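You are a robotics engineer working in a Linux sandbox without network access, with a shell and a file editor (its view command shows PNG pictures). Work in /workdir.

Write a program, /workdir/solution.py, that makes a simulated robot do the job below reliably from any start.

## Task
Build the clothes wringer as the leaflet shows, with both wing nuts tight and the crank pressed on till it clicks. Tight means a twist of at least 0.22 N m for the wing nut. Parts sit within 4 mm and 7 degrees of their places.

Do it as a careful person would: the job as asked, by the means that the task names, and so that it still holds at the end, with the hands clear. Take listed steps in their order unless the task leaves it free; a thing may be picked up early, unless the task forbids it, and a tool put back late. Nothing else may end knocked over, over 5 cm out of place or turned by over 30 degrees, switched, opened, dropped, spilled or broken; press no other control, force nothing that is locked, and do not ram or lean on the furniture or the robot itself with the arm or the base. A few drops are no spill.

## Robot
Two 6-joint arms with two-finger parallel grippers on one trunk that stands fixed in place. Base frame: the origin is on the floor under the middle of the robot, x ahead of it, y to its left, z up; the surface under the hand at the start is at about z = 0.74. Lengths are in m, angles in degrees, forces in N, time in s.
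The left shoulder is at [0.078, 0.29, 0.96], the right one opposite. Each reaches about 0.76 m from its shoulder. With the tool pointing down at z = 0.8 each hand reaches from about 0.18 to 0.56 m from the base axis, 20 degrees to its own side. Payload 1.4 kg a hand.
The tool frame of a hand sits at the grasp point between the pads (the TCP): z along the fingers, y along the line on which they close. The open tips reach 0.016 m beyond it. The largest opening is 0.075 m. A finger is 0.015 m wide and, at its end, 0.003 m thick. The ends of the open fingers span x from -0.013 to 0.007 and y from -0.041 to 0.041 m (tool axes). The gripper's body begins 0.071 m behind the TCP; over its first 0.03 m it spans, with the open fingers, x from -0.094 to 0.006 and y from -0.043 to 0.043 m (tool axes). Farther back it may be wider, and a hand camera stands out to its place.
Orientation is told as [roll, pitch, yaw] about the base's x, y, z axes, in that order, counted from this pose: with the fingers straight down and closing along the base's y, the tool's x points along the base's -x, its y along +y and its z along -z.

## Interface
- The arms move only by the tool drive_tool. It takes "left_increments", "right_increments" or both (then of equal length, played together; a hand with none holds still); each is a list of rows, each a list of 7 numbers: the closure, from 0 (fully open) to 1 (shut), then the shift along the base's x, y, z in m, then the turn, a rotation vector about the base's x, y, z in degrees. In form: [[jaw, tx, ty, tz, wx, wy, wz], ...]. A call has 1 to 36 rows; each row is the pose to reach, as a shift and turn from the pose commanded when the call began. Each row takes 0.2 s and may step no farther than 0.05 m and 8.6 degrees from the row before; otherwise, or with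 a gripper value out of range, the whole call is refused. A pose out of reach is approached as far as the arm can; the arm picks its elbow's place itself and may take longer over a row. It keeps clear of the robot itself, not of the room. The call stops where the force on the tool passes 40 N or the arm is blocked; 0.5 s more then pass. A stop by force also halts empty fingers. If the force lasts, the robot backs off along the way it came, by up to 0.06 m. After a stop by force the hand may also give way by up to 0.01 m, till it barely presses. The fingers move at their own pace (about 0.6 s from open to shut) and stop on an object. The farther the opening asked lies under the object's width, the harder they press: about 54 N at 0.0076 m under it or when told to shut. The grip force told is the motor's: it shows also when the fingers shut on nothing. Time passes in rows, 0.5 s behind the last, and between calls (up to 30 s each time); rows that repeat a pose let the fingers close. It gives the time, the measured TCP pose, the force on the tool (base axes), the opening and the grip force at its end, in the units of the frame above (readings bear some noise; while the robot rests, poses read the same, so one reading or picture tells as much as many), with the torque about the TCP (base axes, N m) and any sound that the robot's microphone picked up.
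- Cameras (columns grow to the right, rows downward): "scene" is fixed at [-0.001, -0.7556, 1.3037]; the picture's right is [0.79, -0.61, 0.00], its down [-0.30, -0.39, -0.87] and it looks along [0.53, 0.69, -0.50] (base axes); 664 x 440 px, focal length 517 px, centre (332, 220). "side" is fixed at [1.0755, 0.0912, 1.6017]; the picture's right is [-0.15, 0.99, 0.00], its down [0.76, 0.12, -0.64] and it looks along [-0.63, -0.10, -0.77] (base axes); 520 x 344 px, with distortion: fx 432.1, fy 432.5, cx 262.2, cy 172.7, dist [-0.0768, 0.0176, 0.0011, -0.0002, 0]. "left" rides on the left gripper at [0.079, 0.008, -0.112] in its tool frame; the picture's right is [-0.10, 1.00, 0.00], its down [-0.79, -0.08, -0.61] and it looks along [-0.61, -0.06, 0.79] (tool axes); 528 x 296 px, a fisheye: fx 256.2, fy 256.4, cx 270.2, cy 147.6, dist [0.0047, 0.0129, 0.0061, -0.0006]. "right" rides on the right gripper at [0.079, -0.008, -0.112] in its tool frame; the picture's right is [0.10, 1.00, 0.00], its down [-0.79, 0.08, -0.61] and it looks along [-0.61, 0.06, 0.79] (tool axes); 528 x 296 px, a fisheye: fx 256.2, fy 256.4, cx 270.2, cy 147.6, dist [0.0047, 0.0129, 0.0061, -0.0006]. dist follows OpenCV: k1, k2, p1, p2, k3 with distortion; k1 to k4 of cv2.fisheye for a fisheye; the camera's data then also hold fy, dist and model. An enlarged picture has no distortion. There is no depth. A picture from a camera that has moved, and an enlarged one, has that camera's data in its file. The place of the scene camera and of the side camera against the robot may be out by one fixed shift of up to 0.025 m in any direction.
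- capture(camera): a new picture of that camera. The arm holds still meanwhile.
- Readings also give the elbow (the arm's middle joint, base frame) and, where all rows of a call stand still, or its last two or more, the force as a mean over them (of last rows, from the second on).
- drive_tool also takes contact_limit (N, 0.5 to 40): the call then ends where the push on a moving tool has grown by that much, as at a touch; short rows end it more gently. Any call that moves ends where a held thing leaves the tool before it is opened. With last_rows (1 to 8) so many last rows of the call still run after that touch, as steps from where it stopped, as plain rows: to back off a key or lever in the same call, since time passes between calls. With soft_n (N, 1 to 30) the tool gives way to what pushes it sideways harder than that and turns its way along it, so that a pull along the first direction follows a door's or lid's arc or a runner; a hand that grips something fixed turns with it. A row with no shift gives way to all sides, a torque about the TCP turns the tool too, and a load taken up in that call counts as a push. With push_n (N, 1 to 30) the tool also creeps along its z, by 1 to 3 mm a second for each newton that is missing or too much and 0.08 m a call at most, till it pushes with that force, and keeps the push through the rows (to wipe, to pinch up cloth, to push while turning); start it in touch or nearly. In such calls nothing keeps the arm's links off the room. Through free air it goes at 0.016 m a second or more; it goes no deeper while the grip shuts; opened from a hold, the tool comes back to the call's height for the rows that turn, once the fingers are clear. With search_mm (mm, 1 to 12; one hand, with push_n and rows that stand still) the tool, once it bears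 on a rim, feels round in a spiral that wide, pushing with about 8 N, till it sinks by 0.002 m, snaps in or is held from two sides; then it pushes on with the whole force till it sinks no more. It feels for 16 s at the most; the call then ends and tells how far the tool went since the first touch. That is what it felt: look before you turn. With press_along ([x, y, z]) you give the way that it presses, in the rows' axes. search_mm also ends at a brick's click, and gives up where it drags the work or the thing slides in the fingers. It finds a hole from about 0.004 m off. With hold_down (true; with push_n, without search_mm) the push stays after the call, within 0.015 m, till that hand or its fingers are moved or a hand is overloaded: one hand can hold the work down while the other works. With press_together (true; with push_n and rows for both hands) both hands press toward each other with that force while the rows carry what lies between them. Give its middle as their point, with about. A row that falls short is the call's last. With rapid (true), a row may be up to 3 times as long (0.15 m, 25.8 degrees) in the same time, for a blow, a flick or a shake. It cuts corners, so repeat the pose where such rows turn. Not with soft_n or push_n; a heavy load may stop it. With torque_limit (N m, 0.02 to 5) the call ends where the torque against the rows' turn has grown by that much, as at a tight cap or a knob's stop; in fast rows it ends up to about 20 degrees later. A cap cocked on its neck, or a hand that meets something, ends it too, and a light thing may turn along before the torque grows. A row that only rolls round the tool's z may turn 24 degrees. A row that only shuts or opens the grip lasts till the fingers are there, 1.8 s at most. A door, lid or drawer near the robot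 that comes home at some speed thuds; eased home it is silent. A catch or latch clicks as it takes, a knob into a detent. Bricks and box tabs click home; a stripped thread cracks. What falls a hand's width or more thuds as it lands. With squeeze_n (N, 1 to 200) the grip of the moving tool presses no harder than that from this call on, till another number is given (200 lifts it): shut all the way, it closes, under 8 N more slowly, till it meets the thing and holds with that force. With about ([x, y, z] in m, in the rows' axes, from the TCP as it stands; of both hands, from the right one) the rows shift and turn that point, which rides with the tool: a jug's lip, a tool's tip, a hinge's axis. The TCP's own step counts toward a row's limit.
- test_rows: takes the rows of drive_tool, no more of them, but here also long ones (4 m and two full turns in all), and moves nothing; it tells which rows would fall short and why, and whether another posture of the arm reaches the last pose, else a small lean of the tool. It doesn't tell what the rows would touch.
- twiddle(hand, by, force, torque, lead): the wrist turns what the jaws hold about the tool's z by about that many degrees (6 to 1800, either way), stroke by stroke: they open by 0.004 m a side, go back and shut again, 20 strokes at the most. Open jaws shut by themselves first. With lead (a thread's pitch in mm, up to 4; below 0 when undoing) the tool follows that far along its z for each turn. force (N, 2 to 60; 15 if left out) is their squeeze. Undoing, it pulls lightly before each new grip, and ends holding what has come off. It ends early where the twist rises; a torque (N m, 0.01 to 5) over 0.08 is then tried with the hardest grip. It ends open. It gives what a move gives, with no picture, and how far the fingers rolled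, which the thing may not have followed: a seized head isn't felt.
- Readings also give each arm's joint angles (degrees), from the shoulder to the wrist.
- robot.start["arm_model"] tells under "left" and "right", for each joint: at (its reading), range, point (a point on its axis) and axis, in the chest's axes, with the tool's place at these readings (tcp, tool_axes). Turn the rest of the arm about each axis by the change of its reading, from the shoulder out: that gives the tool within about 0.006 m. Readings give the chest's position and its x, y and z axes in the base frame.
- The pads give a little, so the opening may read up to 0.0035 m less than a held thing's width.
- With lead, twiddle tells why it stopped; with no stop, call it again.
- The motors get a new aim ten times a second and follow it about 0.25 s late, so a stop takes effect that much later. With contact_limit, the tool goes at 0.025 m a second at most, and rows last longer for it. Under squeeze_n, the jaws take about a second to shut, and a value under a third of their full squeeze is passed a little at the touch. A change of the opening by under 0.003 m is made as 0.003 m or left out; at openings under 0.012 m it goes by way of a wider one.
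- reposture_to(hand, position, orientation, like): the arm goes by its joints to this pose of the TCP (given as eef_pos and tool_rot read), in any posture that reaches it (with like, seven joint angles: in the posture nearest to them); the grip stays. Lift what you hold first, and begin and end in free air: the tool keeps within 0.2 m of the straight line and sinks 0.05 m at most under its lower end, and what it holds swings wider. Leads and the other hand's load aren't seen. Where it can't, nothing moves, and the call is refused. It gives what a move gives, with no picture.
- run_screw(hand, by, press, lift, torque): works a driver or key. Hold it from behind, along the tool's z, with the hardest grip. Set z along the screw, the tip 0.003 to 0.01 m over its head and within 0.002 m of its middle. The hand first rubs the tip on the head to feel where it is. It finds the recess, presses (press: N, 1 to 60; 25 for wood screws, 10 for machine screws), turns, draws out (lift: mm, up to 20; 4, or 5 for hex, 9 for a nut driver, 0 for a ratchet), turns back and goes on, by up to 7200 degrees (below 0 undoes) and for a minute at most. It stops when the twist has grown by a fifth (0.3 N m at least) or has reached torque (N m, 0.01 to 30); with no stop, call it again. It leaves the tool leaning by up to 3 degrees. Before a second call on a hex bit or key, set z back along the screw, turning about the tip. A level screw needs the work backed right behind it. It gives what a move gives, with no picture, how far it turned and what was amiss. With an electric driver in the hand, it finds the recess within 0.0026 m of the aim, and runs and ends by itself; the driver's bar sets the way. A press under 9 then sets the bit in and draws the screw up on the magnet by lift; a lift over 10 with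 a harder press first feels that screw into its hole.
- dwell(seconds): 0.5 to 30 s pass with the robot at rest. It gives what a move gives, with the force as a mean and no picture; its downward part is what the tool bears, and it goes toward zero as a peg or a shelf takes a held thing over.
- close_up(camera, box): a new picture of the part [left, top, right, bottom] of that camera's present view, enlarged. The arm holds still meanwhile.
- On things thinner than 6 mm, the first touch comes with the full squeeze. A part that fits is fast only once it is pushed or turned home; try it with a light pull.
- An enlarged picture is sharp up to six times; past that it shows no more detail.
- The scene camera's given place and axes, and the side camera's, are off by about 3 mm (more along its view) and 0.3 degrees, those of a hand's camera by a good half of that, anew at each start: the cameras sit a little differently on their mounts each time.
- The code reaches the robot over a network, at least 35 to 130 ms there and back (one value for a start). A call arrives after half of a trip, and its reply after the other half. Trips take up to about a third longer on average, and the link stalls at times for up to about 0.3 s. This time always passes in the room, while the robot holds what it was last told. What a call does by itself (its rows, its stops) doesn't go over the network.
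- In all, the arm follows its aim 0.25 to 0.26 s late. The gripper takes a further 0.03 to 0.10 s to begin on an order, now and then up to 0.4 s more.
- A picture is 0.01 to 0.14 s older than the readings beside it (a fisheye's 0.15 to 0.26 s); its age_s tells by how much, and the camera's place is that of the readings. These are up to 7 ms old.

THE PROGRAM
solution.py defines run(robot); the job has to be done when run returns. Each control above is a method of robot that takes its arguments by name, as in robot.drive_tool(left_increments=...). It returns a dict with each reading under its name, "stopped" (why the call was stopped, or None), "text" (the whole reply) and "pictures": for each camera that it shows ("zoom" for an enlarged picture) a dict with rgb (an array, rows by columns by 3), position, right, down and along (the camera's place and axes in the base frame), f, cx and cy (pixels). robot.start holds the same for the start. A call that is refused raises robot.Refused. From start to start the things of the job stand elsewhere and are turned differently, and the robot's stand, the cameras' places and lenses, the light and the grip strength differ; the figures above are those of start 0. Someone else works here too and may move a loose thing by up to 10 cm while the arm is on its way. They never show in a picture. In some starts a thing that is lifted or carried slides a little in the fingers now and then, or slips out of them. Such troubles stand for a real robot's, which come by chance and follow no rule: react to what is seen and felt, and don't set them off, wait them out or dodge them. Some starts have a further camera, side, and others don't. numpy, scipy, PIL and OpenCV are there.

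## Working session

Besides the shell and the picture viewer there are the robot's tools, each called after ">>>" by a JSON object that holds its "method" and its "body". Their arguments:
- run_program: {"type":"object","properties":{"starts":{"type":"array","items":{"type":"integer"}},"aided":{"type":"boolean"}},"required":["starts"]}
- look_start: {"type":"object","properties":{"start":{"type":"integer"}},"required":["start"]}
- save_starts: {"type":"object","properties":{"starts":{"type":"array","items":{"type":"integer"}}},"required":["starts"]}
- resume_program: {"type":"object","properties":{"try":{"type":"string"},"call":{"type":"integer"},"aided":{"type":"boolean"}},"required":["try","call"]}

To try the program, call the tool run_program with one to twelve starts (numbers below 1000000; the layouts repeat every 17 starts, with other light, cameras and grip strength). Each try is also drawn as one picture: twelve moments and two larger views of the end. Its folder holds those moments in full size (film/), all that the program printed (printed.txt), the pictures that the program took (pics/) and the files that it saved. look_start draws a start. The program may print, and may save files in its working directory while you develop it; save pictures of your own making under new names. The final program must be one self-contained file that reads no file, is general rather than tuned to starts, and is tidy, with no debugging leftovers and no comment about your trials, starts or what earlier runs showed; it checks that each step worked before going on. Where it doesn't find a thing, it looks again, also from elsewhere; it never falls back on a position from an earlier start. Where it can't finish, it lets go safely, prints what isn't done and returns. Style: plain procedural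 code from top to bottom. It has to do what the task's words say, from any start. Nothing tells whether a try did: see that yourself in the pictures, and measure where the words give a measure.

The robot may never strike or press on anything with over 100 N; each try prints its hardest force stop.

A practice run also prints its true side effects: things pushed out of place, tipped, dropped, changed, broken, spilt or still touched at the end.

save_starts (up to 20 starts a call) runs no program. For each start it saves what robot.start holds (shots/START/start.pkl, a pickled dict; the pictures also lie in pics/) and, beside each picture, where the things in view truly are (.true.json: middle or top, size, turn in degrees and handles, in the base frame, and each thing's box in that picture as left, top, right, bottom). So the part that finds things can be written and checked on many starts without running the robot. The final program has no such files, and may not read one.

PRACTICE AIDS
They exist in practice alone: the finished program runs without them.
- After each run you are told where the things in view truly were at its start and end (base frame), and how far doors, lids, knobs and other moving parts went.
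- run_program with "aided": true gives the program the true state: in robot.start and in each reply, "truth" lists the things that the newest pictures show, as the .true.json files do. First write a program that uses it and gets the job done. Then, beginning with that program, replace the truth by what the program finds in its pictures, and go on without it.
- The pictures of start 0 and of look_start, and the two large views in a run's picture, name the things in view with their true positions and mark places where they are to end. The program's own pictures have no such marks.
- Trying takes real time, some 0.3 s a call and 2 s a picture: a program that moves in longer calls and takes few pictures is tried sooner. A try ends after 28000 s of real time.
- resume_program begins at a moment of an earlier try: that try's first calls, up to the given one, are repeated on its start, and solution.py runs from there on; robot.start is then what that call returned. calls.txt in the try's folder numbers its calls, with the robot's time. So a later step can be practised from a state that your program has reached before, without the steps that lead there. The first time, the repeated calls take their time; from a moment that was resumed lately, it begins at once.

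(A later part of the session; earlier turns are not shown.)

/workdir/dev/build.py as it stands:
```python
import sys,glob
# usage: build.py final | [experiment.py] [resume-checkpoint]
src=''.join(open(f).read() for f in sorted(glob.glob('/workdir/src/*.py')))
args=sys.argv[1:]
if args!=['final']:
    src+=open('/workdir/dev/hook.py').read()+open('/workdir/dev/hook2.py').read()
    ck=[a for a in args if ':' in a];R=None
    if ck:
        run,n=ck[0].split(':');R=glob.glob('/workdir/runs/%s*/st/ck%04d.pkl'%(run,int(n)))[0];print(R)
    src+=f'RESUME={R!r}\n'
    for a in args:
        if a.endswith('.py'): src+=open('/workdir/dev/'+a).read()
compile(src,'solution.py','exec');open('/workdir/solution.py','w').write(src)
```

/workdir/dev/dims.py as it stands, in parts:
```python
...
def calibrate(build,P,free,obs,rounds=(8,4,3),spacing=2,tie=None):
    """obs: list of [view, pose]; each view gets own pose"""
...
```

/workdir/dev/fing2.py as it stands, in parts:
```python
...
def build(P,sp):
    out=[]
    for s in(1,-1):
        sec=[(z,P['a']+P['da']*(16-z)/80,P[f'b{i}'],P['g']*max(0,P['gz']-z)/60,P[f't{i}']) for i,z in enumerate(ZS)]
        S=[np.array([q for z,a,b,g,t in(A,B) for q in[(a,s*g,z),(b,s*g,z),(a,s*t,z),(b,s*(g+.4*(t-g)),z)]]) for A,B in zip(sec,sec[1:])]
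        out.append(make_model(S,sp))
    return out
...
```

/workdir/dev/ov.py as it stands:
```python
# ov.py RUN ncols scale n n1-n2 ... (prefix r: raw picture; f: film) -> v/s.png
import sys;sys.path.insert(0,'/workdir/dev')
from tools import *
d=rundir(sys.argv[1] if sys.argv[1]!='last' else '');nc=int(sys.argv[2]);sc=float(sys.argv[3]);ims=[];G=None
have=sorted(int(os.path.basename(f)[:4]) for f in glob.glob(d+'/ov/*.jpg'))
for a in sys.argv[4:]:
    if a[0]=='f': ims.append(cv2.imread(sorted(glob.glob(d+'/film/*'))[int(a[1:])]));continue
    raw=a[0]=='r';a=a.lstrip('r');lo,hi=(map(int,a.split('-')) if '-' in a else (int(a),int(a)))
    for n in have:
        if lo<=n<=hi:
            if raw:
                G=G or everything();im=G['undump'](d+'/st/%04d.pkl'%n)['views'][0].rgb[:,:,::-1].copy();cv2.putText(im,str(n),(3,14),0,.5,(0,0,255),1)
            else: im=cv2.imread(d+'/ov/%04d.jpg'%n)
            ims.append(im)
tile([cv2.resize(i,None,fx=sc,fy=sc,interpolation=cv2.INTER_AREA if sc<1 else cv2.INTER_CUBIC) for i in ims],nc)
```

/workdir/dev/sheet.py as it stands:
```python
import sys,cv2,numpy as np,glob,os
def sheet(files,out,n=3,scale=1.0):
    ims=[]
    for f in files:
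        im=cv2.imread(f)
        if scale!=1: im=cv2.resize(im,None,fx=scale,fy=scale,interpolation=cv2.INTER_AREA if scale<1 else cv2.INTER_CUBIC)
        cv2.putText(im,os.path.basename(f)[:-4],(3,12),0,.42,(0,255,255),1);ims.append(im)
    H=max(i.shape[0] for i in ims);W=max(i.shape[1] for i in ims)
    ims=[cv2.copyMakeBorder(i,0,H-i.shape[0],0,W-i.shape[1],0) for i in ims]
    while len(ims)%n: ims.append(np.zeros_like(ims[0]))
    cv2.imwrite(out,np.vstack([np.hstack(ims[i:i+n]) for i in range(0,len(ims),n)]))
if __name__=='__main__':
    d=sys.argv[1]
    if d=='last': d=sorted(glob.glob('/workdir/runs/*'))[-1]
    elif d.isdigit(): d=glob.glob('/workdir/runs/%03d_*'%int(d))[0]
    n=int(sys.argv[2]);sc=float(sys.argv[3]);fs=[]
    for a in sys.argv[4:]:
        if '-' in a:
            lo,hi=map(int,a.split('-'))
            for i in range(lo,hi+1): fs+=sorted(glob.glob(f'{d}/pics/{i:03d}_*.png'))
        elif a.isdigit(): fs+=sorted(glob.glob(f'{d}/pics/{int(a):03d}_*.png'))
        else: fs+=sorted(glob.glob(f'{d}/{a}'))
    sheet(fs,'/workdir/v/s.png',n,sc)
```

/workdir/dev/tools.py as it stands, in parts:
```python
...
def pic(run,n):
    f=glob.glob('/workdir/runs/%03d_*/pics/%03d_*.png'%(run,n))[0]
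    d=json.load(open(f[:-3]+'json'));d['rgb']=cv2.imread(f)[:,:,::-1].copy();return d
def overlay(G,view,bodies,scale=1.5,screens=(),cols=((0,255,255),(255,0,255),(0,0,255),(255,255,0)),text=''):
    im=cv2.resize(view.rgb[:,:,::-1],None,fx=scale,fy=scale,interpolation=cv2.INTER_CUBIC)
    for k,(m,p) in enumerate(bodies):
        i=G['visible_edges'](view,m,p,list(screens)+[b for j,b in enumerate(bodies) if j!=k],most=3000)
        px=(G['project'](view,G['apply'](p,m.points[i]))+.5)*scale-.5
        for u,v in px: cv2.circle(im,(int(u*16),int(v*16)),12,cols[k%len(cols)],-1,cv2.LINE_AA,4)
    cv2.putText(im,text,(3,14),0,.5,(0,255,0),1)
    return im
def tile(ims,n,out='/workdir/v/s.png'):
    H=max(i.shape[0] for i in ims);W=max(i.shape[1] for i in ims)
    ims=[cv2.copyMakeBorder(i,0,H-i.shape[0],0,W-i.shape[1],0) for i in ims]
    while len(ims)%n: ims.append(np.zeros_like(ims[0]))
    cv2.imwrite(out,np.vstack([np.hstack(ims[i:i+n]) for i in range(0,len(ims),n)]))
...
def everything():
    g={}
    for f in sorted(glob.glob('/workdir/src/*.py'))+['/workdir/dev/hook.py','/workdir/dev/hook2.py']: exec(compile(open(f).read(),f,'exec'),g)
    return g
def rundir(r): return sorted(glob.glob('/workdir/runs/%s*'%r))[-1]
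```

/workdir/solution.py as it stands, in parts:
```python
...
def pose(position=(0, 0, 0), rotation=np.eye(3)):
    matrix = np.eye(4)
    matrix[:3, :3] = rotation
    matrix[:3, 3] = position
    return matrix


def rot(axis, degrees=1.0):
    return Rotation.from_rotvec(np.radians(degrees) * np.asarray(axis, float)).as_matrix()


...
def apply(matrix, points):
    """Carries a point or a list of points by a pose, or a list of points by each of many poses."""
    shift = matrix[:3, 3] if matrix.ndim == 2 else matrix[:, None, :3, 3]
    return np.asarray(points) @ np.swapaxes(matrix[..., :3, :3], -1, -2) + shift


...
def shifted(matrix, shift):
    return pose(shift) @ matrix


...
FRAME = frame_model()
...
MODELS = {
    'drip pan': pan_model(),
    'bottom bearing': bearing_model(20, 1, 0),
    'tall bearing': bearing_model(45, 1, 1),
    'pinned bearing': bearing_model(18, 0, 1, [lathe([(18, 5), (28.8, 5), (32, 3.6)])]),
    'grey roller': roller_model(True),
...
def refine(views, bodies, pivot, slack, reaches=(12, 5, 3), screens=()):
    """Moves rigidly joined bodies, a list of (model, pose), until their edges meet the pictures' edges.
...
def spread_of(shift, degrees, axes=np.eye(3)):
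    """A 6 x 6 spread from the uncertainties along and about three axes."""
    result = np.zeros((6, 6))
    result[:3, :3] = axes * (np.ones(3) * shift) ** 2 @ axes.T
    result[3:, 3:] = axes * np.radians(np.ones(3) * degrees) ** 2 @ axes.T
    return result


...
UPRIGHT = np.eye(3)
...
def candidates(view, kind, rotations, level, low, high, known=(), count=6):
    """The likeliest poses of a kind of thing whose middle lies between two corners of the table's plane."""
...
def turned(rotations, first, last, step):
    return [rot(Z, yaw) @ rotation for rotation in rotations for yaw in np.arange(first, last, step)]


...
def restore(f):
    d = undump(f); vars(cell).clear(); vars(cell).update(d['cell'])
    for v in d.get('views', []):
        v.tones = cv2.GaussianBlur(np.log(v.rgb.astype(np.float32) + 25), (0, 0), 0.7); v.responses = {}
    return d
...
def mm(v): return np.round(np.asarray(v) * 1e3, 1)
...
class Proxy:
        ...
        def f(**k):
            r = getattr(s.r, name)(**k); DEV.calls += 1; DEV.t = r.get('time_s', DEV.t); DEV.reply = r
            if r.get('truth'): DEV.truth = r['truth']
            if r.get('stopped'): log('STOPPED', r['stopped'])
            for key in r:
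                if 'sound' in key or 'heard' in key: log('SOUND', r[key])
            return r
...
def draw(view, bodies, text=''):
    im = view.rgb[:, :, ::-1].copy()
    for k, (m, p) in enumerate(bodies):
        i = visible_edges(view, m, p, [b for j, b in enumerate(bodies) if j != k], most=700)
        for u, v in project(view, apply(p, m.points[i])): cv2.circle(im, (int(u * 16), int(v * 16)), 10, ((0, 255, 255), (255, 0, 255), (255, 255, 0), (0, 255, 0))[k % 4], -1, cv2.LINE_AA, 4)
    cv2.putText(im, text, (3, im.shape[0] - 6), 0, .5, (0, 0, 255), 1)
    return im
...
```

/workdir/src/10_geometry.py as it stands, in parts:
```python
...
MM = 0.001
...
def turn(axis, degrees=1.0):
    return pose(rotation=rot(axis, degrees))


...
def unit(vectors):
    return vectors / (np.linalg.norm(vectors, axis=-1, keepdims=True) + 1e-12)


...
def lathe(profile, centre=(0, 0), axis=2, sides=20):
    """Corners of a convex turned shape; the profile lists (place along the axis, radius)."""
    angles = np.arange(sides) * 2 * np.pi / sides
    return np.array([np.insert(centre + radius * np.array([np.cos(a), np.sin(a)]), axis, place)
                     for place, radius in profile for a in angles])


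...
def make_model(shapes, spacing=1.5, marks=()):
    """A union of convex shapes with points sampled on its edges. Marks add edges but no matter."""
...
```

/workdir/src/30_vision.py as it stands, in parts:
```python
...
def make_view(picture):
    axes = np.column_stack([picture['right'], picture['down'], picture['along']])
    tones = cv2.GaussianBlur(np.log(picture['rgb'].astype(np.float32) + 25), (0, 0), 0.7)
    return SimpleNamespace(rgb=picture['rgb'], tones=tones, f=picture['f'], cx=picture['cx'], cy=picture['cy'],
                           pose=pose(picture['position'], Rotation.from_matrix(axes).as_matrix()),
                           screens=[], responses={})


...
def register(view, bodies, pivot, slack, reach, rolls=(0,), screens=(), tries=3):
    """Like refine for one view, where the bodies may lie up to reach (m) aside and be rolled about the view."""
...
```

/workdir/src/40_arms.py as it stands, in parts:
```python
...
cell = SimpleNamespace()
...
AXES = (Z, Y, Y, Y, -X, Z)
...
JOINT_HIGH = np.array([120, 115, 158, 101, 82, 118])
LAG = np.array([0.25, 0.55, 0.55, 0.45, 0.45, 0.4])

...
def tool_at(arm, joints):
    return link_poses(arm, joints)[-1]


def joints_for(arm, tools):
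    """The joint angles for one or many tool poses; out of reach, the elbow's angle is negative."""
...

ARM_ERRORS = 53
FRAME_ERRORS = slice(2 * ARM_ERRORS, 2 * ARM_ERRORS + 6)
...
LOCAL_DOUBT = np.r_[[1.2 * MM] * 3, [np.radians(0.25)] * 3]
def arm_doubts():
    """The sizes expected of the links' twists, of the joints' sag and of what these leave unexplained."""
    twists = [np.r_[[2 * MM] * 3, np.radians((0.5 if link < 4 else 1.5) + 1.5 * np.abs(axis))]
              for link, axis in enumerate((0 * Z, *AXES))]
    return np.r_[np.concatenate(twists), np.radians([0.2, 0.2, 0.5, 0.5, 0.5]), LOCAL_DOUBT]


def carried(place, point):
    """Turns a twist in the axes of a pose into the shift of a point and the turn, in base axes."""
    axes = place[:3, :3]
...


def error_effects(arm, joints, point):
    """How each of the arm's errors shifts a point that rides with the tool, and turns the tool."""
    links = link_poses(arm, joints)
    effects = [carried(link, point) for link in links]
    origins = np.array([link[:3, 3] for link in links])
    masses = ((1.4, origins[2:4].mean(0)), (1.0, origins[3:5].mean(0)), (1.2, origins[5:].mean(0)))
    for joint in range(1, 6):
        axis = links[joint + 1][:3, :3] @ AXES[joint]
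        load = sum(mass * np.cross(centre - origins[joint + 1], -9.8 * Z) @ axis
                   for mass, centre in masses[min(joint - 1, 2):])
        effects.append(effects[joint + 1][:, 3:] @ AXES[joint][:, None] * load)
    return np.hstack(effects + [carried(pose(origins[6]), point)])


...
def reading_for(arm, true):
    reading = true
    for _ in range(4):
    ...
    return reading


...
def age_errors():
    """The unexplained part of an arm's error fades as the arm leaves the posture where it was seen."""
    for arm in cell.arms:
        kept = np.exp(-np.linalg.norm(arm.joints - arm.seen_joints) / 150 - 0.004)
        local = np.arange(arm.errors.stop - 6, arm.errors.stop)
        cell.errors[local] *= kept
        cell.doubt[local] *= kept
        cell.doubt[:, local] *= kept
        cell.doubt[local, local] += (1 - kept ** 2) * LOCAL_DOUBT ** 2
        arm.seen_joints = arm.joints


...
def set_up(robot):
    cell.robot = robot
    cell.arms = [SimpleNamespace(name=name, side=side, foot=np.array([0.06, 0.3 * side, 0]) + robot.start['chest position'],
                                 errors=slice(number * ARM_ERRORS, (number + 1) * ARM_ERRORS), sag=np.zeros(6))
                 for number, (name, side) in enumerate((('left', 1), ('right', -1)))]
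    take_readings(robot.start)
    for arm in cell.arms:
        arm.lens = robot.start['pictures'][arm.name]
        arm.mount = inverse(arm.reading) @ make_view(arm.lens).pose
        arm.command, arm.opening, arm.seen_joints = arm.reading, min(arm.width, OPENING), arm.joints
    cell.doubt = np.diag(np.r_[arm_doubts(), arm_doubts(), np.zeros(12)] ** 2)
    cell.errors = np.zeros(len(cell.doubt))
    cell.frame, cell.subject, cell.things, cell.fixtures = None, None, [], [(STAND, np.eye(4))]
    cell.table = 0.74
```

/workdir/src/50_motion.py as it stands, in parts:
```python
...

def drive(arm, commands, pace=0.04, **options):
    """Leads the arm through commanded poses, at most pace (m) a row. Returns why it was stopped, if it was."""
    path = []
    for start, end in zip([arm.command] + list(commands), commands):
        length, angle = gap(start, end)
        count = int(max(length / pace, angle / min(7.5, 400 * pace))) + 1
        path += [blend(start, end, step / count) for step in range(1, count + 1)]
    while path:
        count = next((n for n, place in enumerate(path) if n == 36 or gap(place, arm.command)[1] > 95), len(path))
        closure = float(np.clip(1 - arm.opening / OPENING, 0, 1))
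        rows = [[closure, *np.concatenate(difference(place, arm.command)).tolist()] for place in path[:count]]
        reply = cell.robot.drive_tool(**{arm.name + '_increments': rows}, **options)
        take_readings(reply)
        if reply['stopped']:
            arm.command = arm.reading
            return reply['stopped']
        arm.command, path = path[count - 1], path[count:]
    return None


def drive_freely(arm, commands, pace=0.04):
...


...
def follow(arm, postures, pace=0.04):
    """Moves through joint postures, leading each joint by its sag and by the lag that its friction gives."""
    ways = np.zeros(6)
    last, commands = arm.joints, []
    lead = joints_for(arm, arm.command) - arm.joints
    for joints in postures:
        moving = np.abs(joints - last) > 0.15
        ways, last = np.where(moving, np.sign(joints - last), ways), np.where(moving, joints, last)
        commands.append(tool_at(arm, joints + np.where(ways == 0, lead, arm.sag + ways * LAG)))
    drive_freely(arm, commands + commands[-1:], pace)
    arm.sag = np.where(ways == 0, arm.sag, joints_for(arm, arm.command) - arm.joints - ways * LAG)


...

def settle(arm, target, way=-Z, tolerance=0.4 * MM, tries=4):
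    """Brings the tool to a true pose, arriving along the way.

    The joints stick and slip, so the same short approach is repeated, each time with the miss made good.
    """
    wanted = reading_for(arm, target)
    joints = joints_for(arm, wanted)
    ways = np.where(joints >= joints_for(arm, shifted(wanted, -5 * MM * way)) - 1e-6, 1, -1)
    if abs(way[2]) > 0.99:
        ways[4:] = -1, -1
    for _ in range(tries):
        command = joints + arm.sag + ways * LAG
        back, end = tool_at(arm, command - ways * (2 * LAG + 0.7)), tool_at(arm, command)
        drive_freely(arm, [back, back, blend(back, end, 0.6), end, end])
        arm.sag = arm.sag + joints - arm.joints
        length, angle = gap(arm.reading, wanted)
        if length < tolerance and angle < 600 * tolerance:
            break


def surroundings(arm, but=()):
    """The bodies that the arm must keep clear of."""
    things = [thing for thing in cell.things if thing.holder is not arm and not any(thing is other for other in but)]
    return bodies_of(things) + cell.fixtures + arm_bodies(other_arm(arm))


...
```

```bash
cd /workdir
python3 - <<'E'
p='src/40_arms.py';s=open(p).read()
s=s.replace("LAG = np.array([0.25, 0.55, 0.55, 0.45, 0.45, 0.4])","LAG = np.array([0.28, 0.75, 0.45, 0.25, 0.48, 0.38])\nPLAY = 0.15")
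s=s.replace("ARM_ERRORS = 53","ARM_ERRORS = 59")
s=s.replace("of the joints' sag and of what","of the joints' sag and play and of what")
s=s.replace("np.radians([0.2, 0.2, 0.5, 0.5, 0.5]), LOCAL_DOUBT]","np.radians([0.2, 0.2, 0.5, 0.5, 0.5] + [PLAY] * 6), LOCAL_DOUBT]")
s=s.replace('''        effects.append(effects[joint + 1][:, 3:] @ AXES[joint][:, None] * load)
    return np.hstack(effects + [carried(pose(origins[6]), point)])''','''        effects.append(hinges[:, [joint]] * load)
    return np.hstack(effects + [hinges * arm.play, carried(pose(origins[6]), point)])''')
s=s.replace('''    origins = np.array([link[:3, 3] for link in links])
''','''    origins = np.array([link[:3, 3] for link in links])
    hinges = np.column_stack([effect[:, 3:] @ axis for effect, axis in zip(effects[1:], AXES)])
''')
s=s.replace("kept = np.exp(-np.linalg.norm(arm.joints - arm.seen_joints) / 150 - 0.004)","kept = np.exp(-np.linalg.norm(arm.joints - arm.seen_joints) / 100 - 0.02)")
s=s.replace("sag=np.zeros(6))","sag=np.zeros(6),\n                                 play=np.zeros(6))")
open(p,'w').write(s)
p='src/50_motion.py';s=open(p).read()
s=s.replace('''        reply = cell.robot.drive_tool(''','''        follow_play(arm, path[:count])
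        reply = cell.robot.drive_tool(''')
s=s.replace('''def drive(arm, commands''','''def follow_play(arm, commands):
    """Keeps track of the side of its play on which each joint will lie after these commands."""
    motor = arm.joints
    for joints in joints_for(arm, np.array(commands)) - arm.sag:
        step = motor.clip(joints - LAG - 0.1, joints + LAG + 0.1) - motor
        motor, arm.play = motor + step, (arm.play + step / PLAY).clip(-1, 1)


def drive(arm, commands''')
a=s.index('def settle');b=s.index('def surroundings')
s=s[:a]+'''def settle(arm, target, way=-Z, run_up=0.014):
    """Brings the tool to a true pose with a slow run-up along the way.

    The joints stick, slip and have play. They only come to rest alike if they always arrive from the same side.
    """
    wanted = reading_for(arm, target)
    run = joints_for(arm, wanted) - joints_for(arm, shifted(wanted, -run_up * way))
    ways = np.where(np.abs(run) > 0.1, np.sign(run), (1, 1, 1, 1, -1, -1))
    play, arm.play = arm.play, ways
    joints = joints_for(arm, reading_for(arm, target))
    arm.play = play
    run = ways * np.maximum(np.abs(run), 2 * PLAY + 0.25)
    aim = joints + arm.sag + ways * LAG
    start = aim - run - 2 * ways * LAG
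    drive_freely(arm, [tool_at(arm, posture) for posture in (start, start, *(aim - share * run for share in (0.7, 0.45, 0.25, 0.1, 0, 0)))])
    arm.sag = arm.sag + 0.6 * (joints - arm.joints)


'''+s[b:]
s=s.replace("arm.sag = np.where(ways == 0, arm.sag, joints_for(arm, arm.command) - arm.joints - ways * LAG)","arm.sag = arm.sag + 0.6 * np.abs(ways) * (postures[-1] - arm.joints)")
open(p,'w').write(s)
E
cd dev && cat > t4.py <<'E'
from tools import *
globals().update(everything())
d=restore(rundir('008')+'/survey.pkl');V=d['views']
for v in V: v.screens=v.screens
known=[(FRAME,cell.frame.pose)];ims=[]
for v,side,kinds in((V[0],1,(('grey roller',.008),('cream roller',.008),('feed board',.016))),(V[3],-1,(('drip pan',.008),('bridge',.016),('feed board',.016),('crank',.008)))):
    B=[]
    for k,lev in kinds:
        t=time.time();m=MODELS[k];c=cell.frame.pose[:3,3]
        lo,hi=c[:2]+(-.22,side*.32-.18),c[:2]+(.06,side*.32+.18)
        R=turned([UPRIGHT],-99,-80,3) if k!='crank' else turned([rot(X,-90)@rot(Z,-90)],0,360,12)
        C=candidates(v,k,R,cell.table+lev,lo,hi,known+B);t1=time.time()-t
        fits=[(refine([v],[(m,p)],apply(p,m.centre),spread_of(.004,(1,1,3)),(8,4,3),known),p) for p in C]
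        fits.sort(key=lambda f:-f[0].score);f,p=fits[0];P=f.motion@p;B.append((m,P))
        print(k,'%.1f %.1f'%(t1,time.time()-t),np.array([f.score for f,p in fits]),mm(apply(P,m.centre)),round(f.count))
    ims.append(draw(v,B))
tile([cv2.resize(i,None,fx=1.2,fy=1.2) for i in ims],2)
E
python3 t4.py
```

```text
grey roller 0.1 0.2 [0.72 0.64 0.64 0.52 0.49 0.48] [482.3 179.5 770.1] 128
cream roller 0.1 0.2 [0.71 0.7  0.58 0.46 0.34 0.32] [484.9 259.3 768.4] 127
feed board 0.1 0.2 [0.77 0.77 0.68 0.5  0.37 0.28] [483.7 338.5 762.1] 116
drip pan 0.1 0.2 [0.86 0.86 0.67 0.43 0.4  0.37] [ 547.9 -279.6  758.5] 213
bridge 0.0 0.2 [0.74 0.55 0.49 0.42 0.39 0.34] [ 488.9 -389.1  763.3] 170
feed board 0.1 0.2 [0.78 0.78 0.58 0.57 0.55 0.55] [ 488.4 -470.8  765. ] 147
crank 1.5 1.6 [0.75 0.53 0.51 0.5  0.42 0.34] [ 372.3 -279.8  759. ] 78
```

View /workdir/v/s.png

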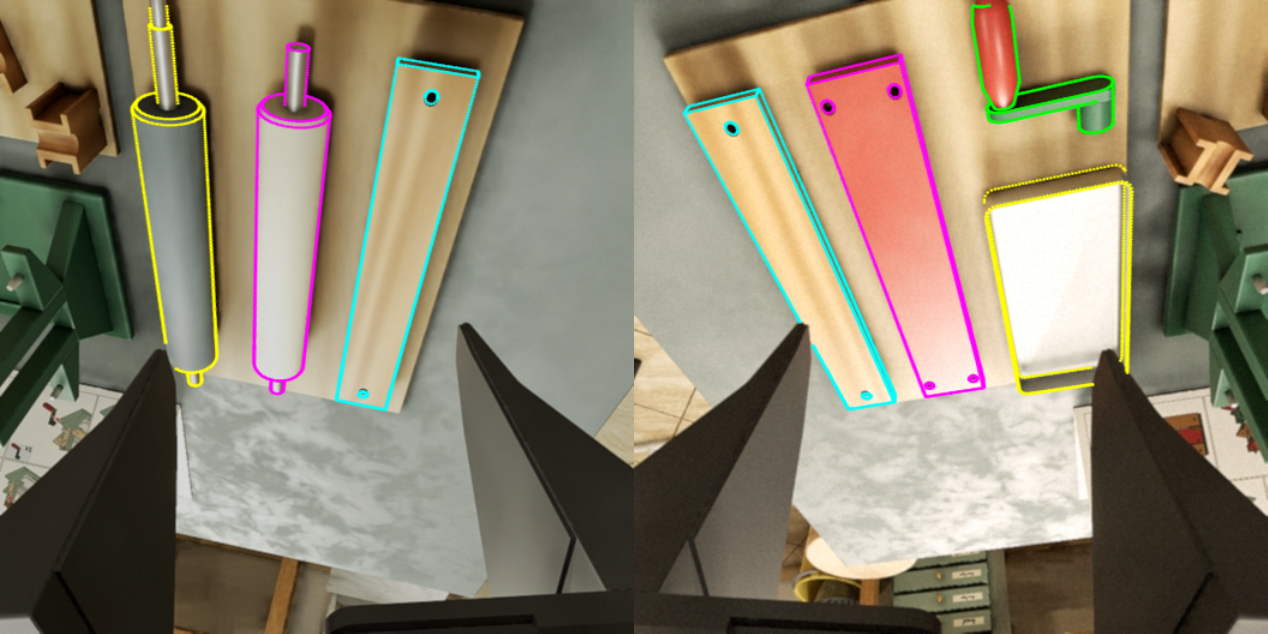

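```bash
cd /workdir && cat dev/cal_small.py | head -30; python3 dev/sheet.py 4 10 0.24 1-89
```

```text
from dims import *
def bearing(P,sp,H,top,bot,pin=False):
    p=SimpleNamespace(**P);S=[]
    xs=-p.r*np.cos(np.linspace(0,np.pi,9));zs=p.r*np.sin(np.linspace(0,np.pi,9))
    xs=np.r_[-p.cx,xs,p.cx];zs=np.r_[0,zs,0];H=H+p.dh
    for i in range(len(xs)-1):
        S.append(prism([(xs[j],z) for j in(i,i+1) for z in(bot*zs[j],H-top*zs[j])],-p.hy,p.hy,axis=1))
    for s in(1,-1):
        for t in(1,-1): S.append(block((s*p.cx,s*p.hx),(t*p.gy,t*p.hy),(0,H)))
    if pin: S.append(lathe([(H,p.pr),(H+p.ph-p.pc,p.pr),(H+p.ph,p.pt)]))
    return make_model(S,sp)
def init(m,run,ns,p,reach=.015):
    obs=[]
    for n in ns:
        v=make_view(pic(run,n));f=register(v,[(m,p)],apply(p,m.centre),spread_of(.005,4),reach,rolls=(-4,0,4));print(n,round(f.score,2),end='; ')
        obs.append([v,f.motion@p])
    return obs
def at(x,y,z,yaw): return pose((x,y,z),rot(Z,yaw))
ims=[]
if __name__=='__main__':
  for H,top,bot,pin,sets in[(20,0,1,True,[(4,(5,7),at(.423,.098,.748,0))]),(45,1,1,False,[(4,(10,12),at(.423,.156,.748,0)),(4,(44,47),at(.401,-.138,.748,34))]),(20,1,0,False,[(4,(15,17),at(.428,.01,.748,92))])]:
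    P=dict(r=6.3,cx=13.5,hx=19,hy=13.5,gy=9.7,dh=0,pr=4.5,ph=12,pc=3,pt=3)
    b=lambda P,sp:bearing(P,sp,H,top,bot,pin);m=b(P,.8);obs=sum([init(m,*s) for s in sets],[])
    for k in range(2): m=calibrate(b,P,['r','cx','hy','gy','dh']+(['pr','ph','pc','pt'] if pin else []),obs,spacing=.8)
    ims+=[overlay(G,v,[(m,p)],.8) for v,p in obs[:2]]
  def nut(P,sp):
    p=SimpleNamespace(**P);S=[lathe([(0,p.r),(p.h,p.r)],sides=24)]
    for s in(1,-1): S.append(prism([(s*x,z) for x,z in[(p.r-1.5,p.z0),(p.x1,p.z1),(p.x2,p.z2),(p.x3,p.z3),(p.x4,p.z4),(p.x5,p.z5),(p.r-2,p.z6)]],-p.t,p.t,axis=1))
    return make_model(S,sp,[lathe([(-.05,p.hr),(p.h+.05,p.hr)],sides=16)])
  P=dict(r=8,h=10,z0=1.5,x1=16.5,z1=9,x2=18,z2=12,x3=18,z3=18,x4=16,z4=21,x5=13,z5=20.5,z6=9,t=2,hr=3)
```

View /workdir/v/s.png

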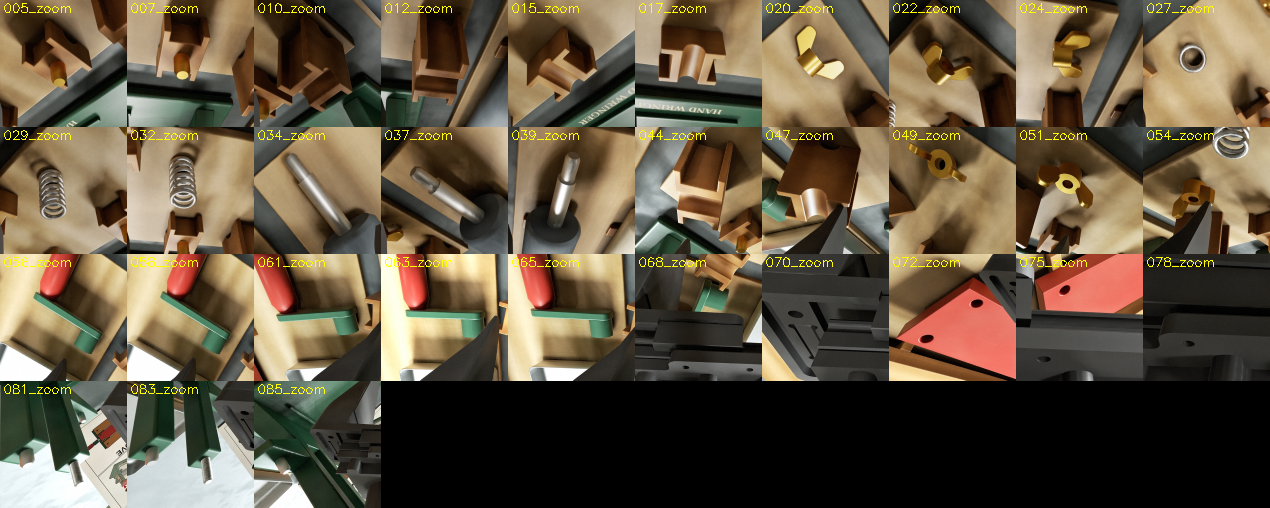

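```bash
cd /workdir/dev && cat dims.py; cat > t5.py <<'E'
from tools import *
globals().update(everything())
d=restore(rundir('008')+'/survey.pkl');V=d['views']
ims=[cv2.resize(pic(4,n)['rgb'][90:440,130:400,::-1],None,fx=1.2,fy=1.2) for n in(29,32)]
ims.append(cv2.resize(V[2].rgb[390:480,170:260,::-1],None,fx=3.6,fy=3.6,interpolation=cv2.INTER_CUBIC))
ims.append(cv2.resize(pic(4,37)['rgb'][100:340,40:280,::-1],None,fx=1.35,fy=1.35))
tile(ims,4)
E
python3 t5.py
```

```text
from tools import *
G=load('10','30');globals().update(G)
from scipy.spatial import cKDTree
def calibrate(build,P,free,obs,rounds=(8,4,3),spacing=2,tie=None):
    """obs: list of [view, pose]; each view gets own pose"""
    for reach in rounds:
        m=build(P,spacing);D=[]
        for k in free:
            Q=dict(P);Q[k]+=0.1;m2=build(Q,spacing)
            key=lambda a:np.hstack([a.points,0.004*(a.first+a.second),0.004*np.abs(a.tangents)])
            _,j=cKDTree(key(m2)).query(key(m));d=m2.points[j]-m.points;d-=m2.tangents[j]*(d*m2.tangents[j]).sum(1)[:,None]
            d[np.linalg.norm(d,axis=1)>0.0003]=0;D.append(d/0.1)
        D=np.array(D);n=len(free);N=n+6*len(obs);Js=[];O=[];Sg=[];W=[]
        for i,(v,p) in enumerate(obs):
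            idx=visible_edges(v,m,p,most=2000);pts=apply(p,m.points[idx]);px,nr=edge_pixels(v,pts,m.tangents[idx]@p[:3,:3].T)
            loc=apply(inverse(v.pose),pts);pull=np.column_stack([nr,-(nr*loc[:,:2]).sum(1)/loc[:,2]])*v.f/loc[:,2:]@v.pose[:3,:3].T
            J=np.zeros((len(idx),N));J[:,:n]=np.einsum('kij,ij->ik',D[:,idx],pull@p[:3,:3]);J[:,n+6*i:n+6*i+6]=np.hstack([pull,np.cross(pts-p[:3,3],pull)])
            o,s=edge_candidates(v,px,nr,reach);Js.append(J);O.append(o);Sg.append(s);W.append((m.lengths[idx]*v.f/loc[:,2]/8).clip(0,1))
        J,O,Sg,W=map(np.concatenate,(Js,O,Sg,W));x=np.zeros(N);B=np.diag(np.r_[np.ones(n)/1.5**2,np.tile([1e4]*3+[400]*3,len(obs))])
        for w in np.geomspace(max(reach/2,1.2),max(reach/6,1),8):
            mi=O-(J@x)[:,None];L=Sg*np.exp(-.5*(mi/w)**2);t=W*L.sum(1)/(L.sum(1)+.25)/(2*w)**2;r=(L*mi).sum(1)/(L.sum(1)+1e-9)
            H=J.T*t@J+B;x+=np.linalg.solve(H,J.T@(t*r)-B@x)
        for k,d in zip(free,x): P[k]+=d
        for i,o in enumerate(obs): o[1]=moved(o[1],x[n+6*i:n+6*i+3],np.degrees(x[n+6*i+3:n+6*i+6]))
    sd=np.sqrt(np.diag(np.linalg.inv(H)))
    print(' '.join(f'{k}={P[k]:.2f}({s:.2f})' for k,s in zip(free,sd)))
    return build(P,spacing)
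```

View /workdir/v/s.png

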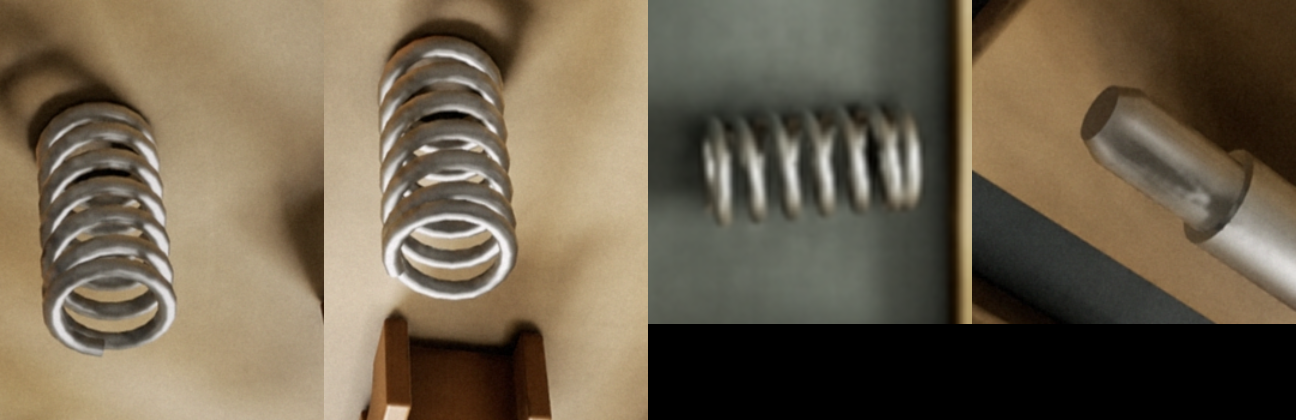

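```bash
cd /workdir/dev && cat > cal_spring.py <<'E'
from dims import *
import dims
def helix(P,sp,hand=1):
    p=SimpleNamespace(**P);m=make_model([lathe([(2.5,5.6),(p.H-3.5,5.6)])])
    def c(t): return np.column_stack([p.R*np.cos(2*np.pi*t),hand*p.R*np.sin(2*np.pi*t),np.interp(t,(0,p.a/10,(p.N-p.a)/10,p.N/10),(p.z0,p.z1,p.H-p.z1,p.H-p.z0))])*MM
    t=np.linspace(.01,.99,260)*p.N/10;C=c(t);T=unit(c(t+.001)-C);O=unit(C*(1,1,0));B=np.cross(T,O);rows=[]
    n=lambda a:np.cos(a)*O+np.sin(a)*B
    for a in np.arange(12)*np.pi/6: rows.append(np.hstack([C+p.w*MM*n(a),T,n(a-np.pi/12),n(a+np.pi/12)]))
    rows=np.vstack(rows);m.points,m.tangents,m.first,m.second=np.split(rows,4,1);m.lengths=np.full(len(rows),1.2*MM);m.sharp=np.zeros(len(rows),bool);m.size=.018
    return m
best=[]
cyl=make_model([lathe([(0,7.7),(1,8.3),(30,8.3),(31,7.7)],sides=24)],1,[lathe([(31,5.8),(31.1,5.8)])]);obs0=[]
for n in(29,32):
    v=make_view(pic(4,n));p=pose((.357,.084,.748));f=register(v,[(cyl,p)],apply(p,cyl.centre),spread_of(.005,3),.02);obs0.append([v,f.motion@p]);print(f.score)
g=everything();d=g['restore'](rundir('008')+'/survey.pkl');v=d['views'][2];v.screens=[];p=pose((.3,-.026-.0155,.748),rot(X,-90));f=register(v,[(cyl,p)],apply(p,cyl.centre),spread_of(.003,3),.015,(-6,0,6));obs0.append([v,f.motion@p]);print(f.score)
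for hand in(1,):
  for N,a,z0,z1 in((70,10,1.1,2.5),(65,7.5,1.1,2.5),(70,10,0.5,2.5),(60,5,1.1,2.2),(65,10,1.1,3.3),(70,7.5,1.1,2),(60,.1,1.1,1.15),(65,5,1.1,1.2)):
    P=dict(R=7.1,w=1.15,H=30.5,N=N,a=a,z0=z0,z1=z1);m=helix(P,0,hand);obs=[];S=[]
    for v,p in obs0:
        F=[(refine([v],[(m,q)],apply(q,m.centre),spread_of(.0015,3),(6,4,3)),q) for q in(p@turn(Z,y) for y in range(0,360,30))];f,q=max(F,key=lambda x:x[0].score);obs.append([v,f.motion@q]);S.append(f.score)
    print(hand,N,a,z0,z1,np.round(S,2));best.append((sum(S),hand,P,obs))
_,hand,P,obs=max(best,key=lambda b:b[0])
for k in range(3): m=calibrate(lambda P,sp:helix(P,sp,hand),P,['R','w','H','z0','z1','a','N'],obs,rounds=(4,3))
print([refine([v],[(m,q)],apply(q,m.centre),spread_of(.001,1),(3,)).score for v,q in obs])
ims=[overlay(G,v,[(m,p)],1.3)[110:570,160:520] for v,p in obs[:2]]+[overlay(G,obs[2][0],[(m,obs[2][1])],4)[1560:1920,680:1040]]
tile(ims,3)
E
python3 cal_spring.py
```

```text
0.6139794719647973
0.6046289518983327
0.4065822273071373
1 70 10 1.1 2.5 [0.5  0.46 0.19]
1 65 7.5 1.1 2.5 [0.52 0.46 0.19]
1 70 10 0.5 2.5 [0.51 0.46 0.2 ]
1 60 5 1.1 2.2 [0.5  0.46 0.19]
1 65 10 1.1 3.3 [0.49 0.46 0.19]
1 70 7.5 1.1 2 [0.49 0.45 0.19]
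1 60 0.1 1.1 1.15 [0.5  0.45 0.18]
1 65 5 1.1 1.2 [0.53 0.45 0.19]
R=7.00(0.19) w=1.17(0.03) H=30.79(1.23) z0=0.57(0.70) z1=1.21(0.69) a=5.09(0.40) N=65.65(0.35)
R=7.16(0.19) w=1.18(0.03) H=30.88(1.23) z0=0.39(0.70) z1=1.11(0.69) a=5.13(0.43) N=65.63(0.36)
R=7.28(0.20) w=1.19(0.03) H=30.99(1.23) z0=0.28(0.70) z1=0.94(0.69) a=5.15(0.41) N=65.64(0.36)
[np.float64(0.5550287257917349), np.float64(0.46983391662585555), np.float64(0.20179497347681288)]
```

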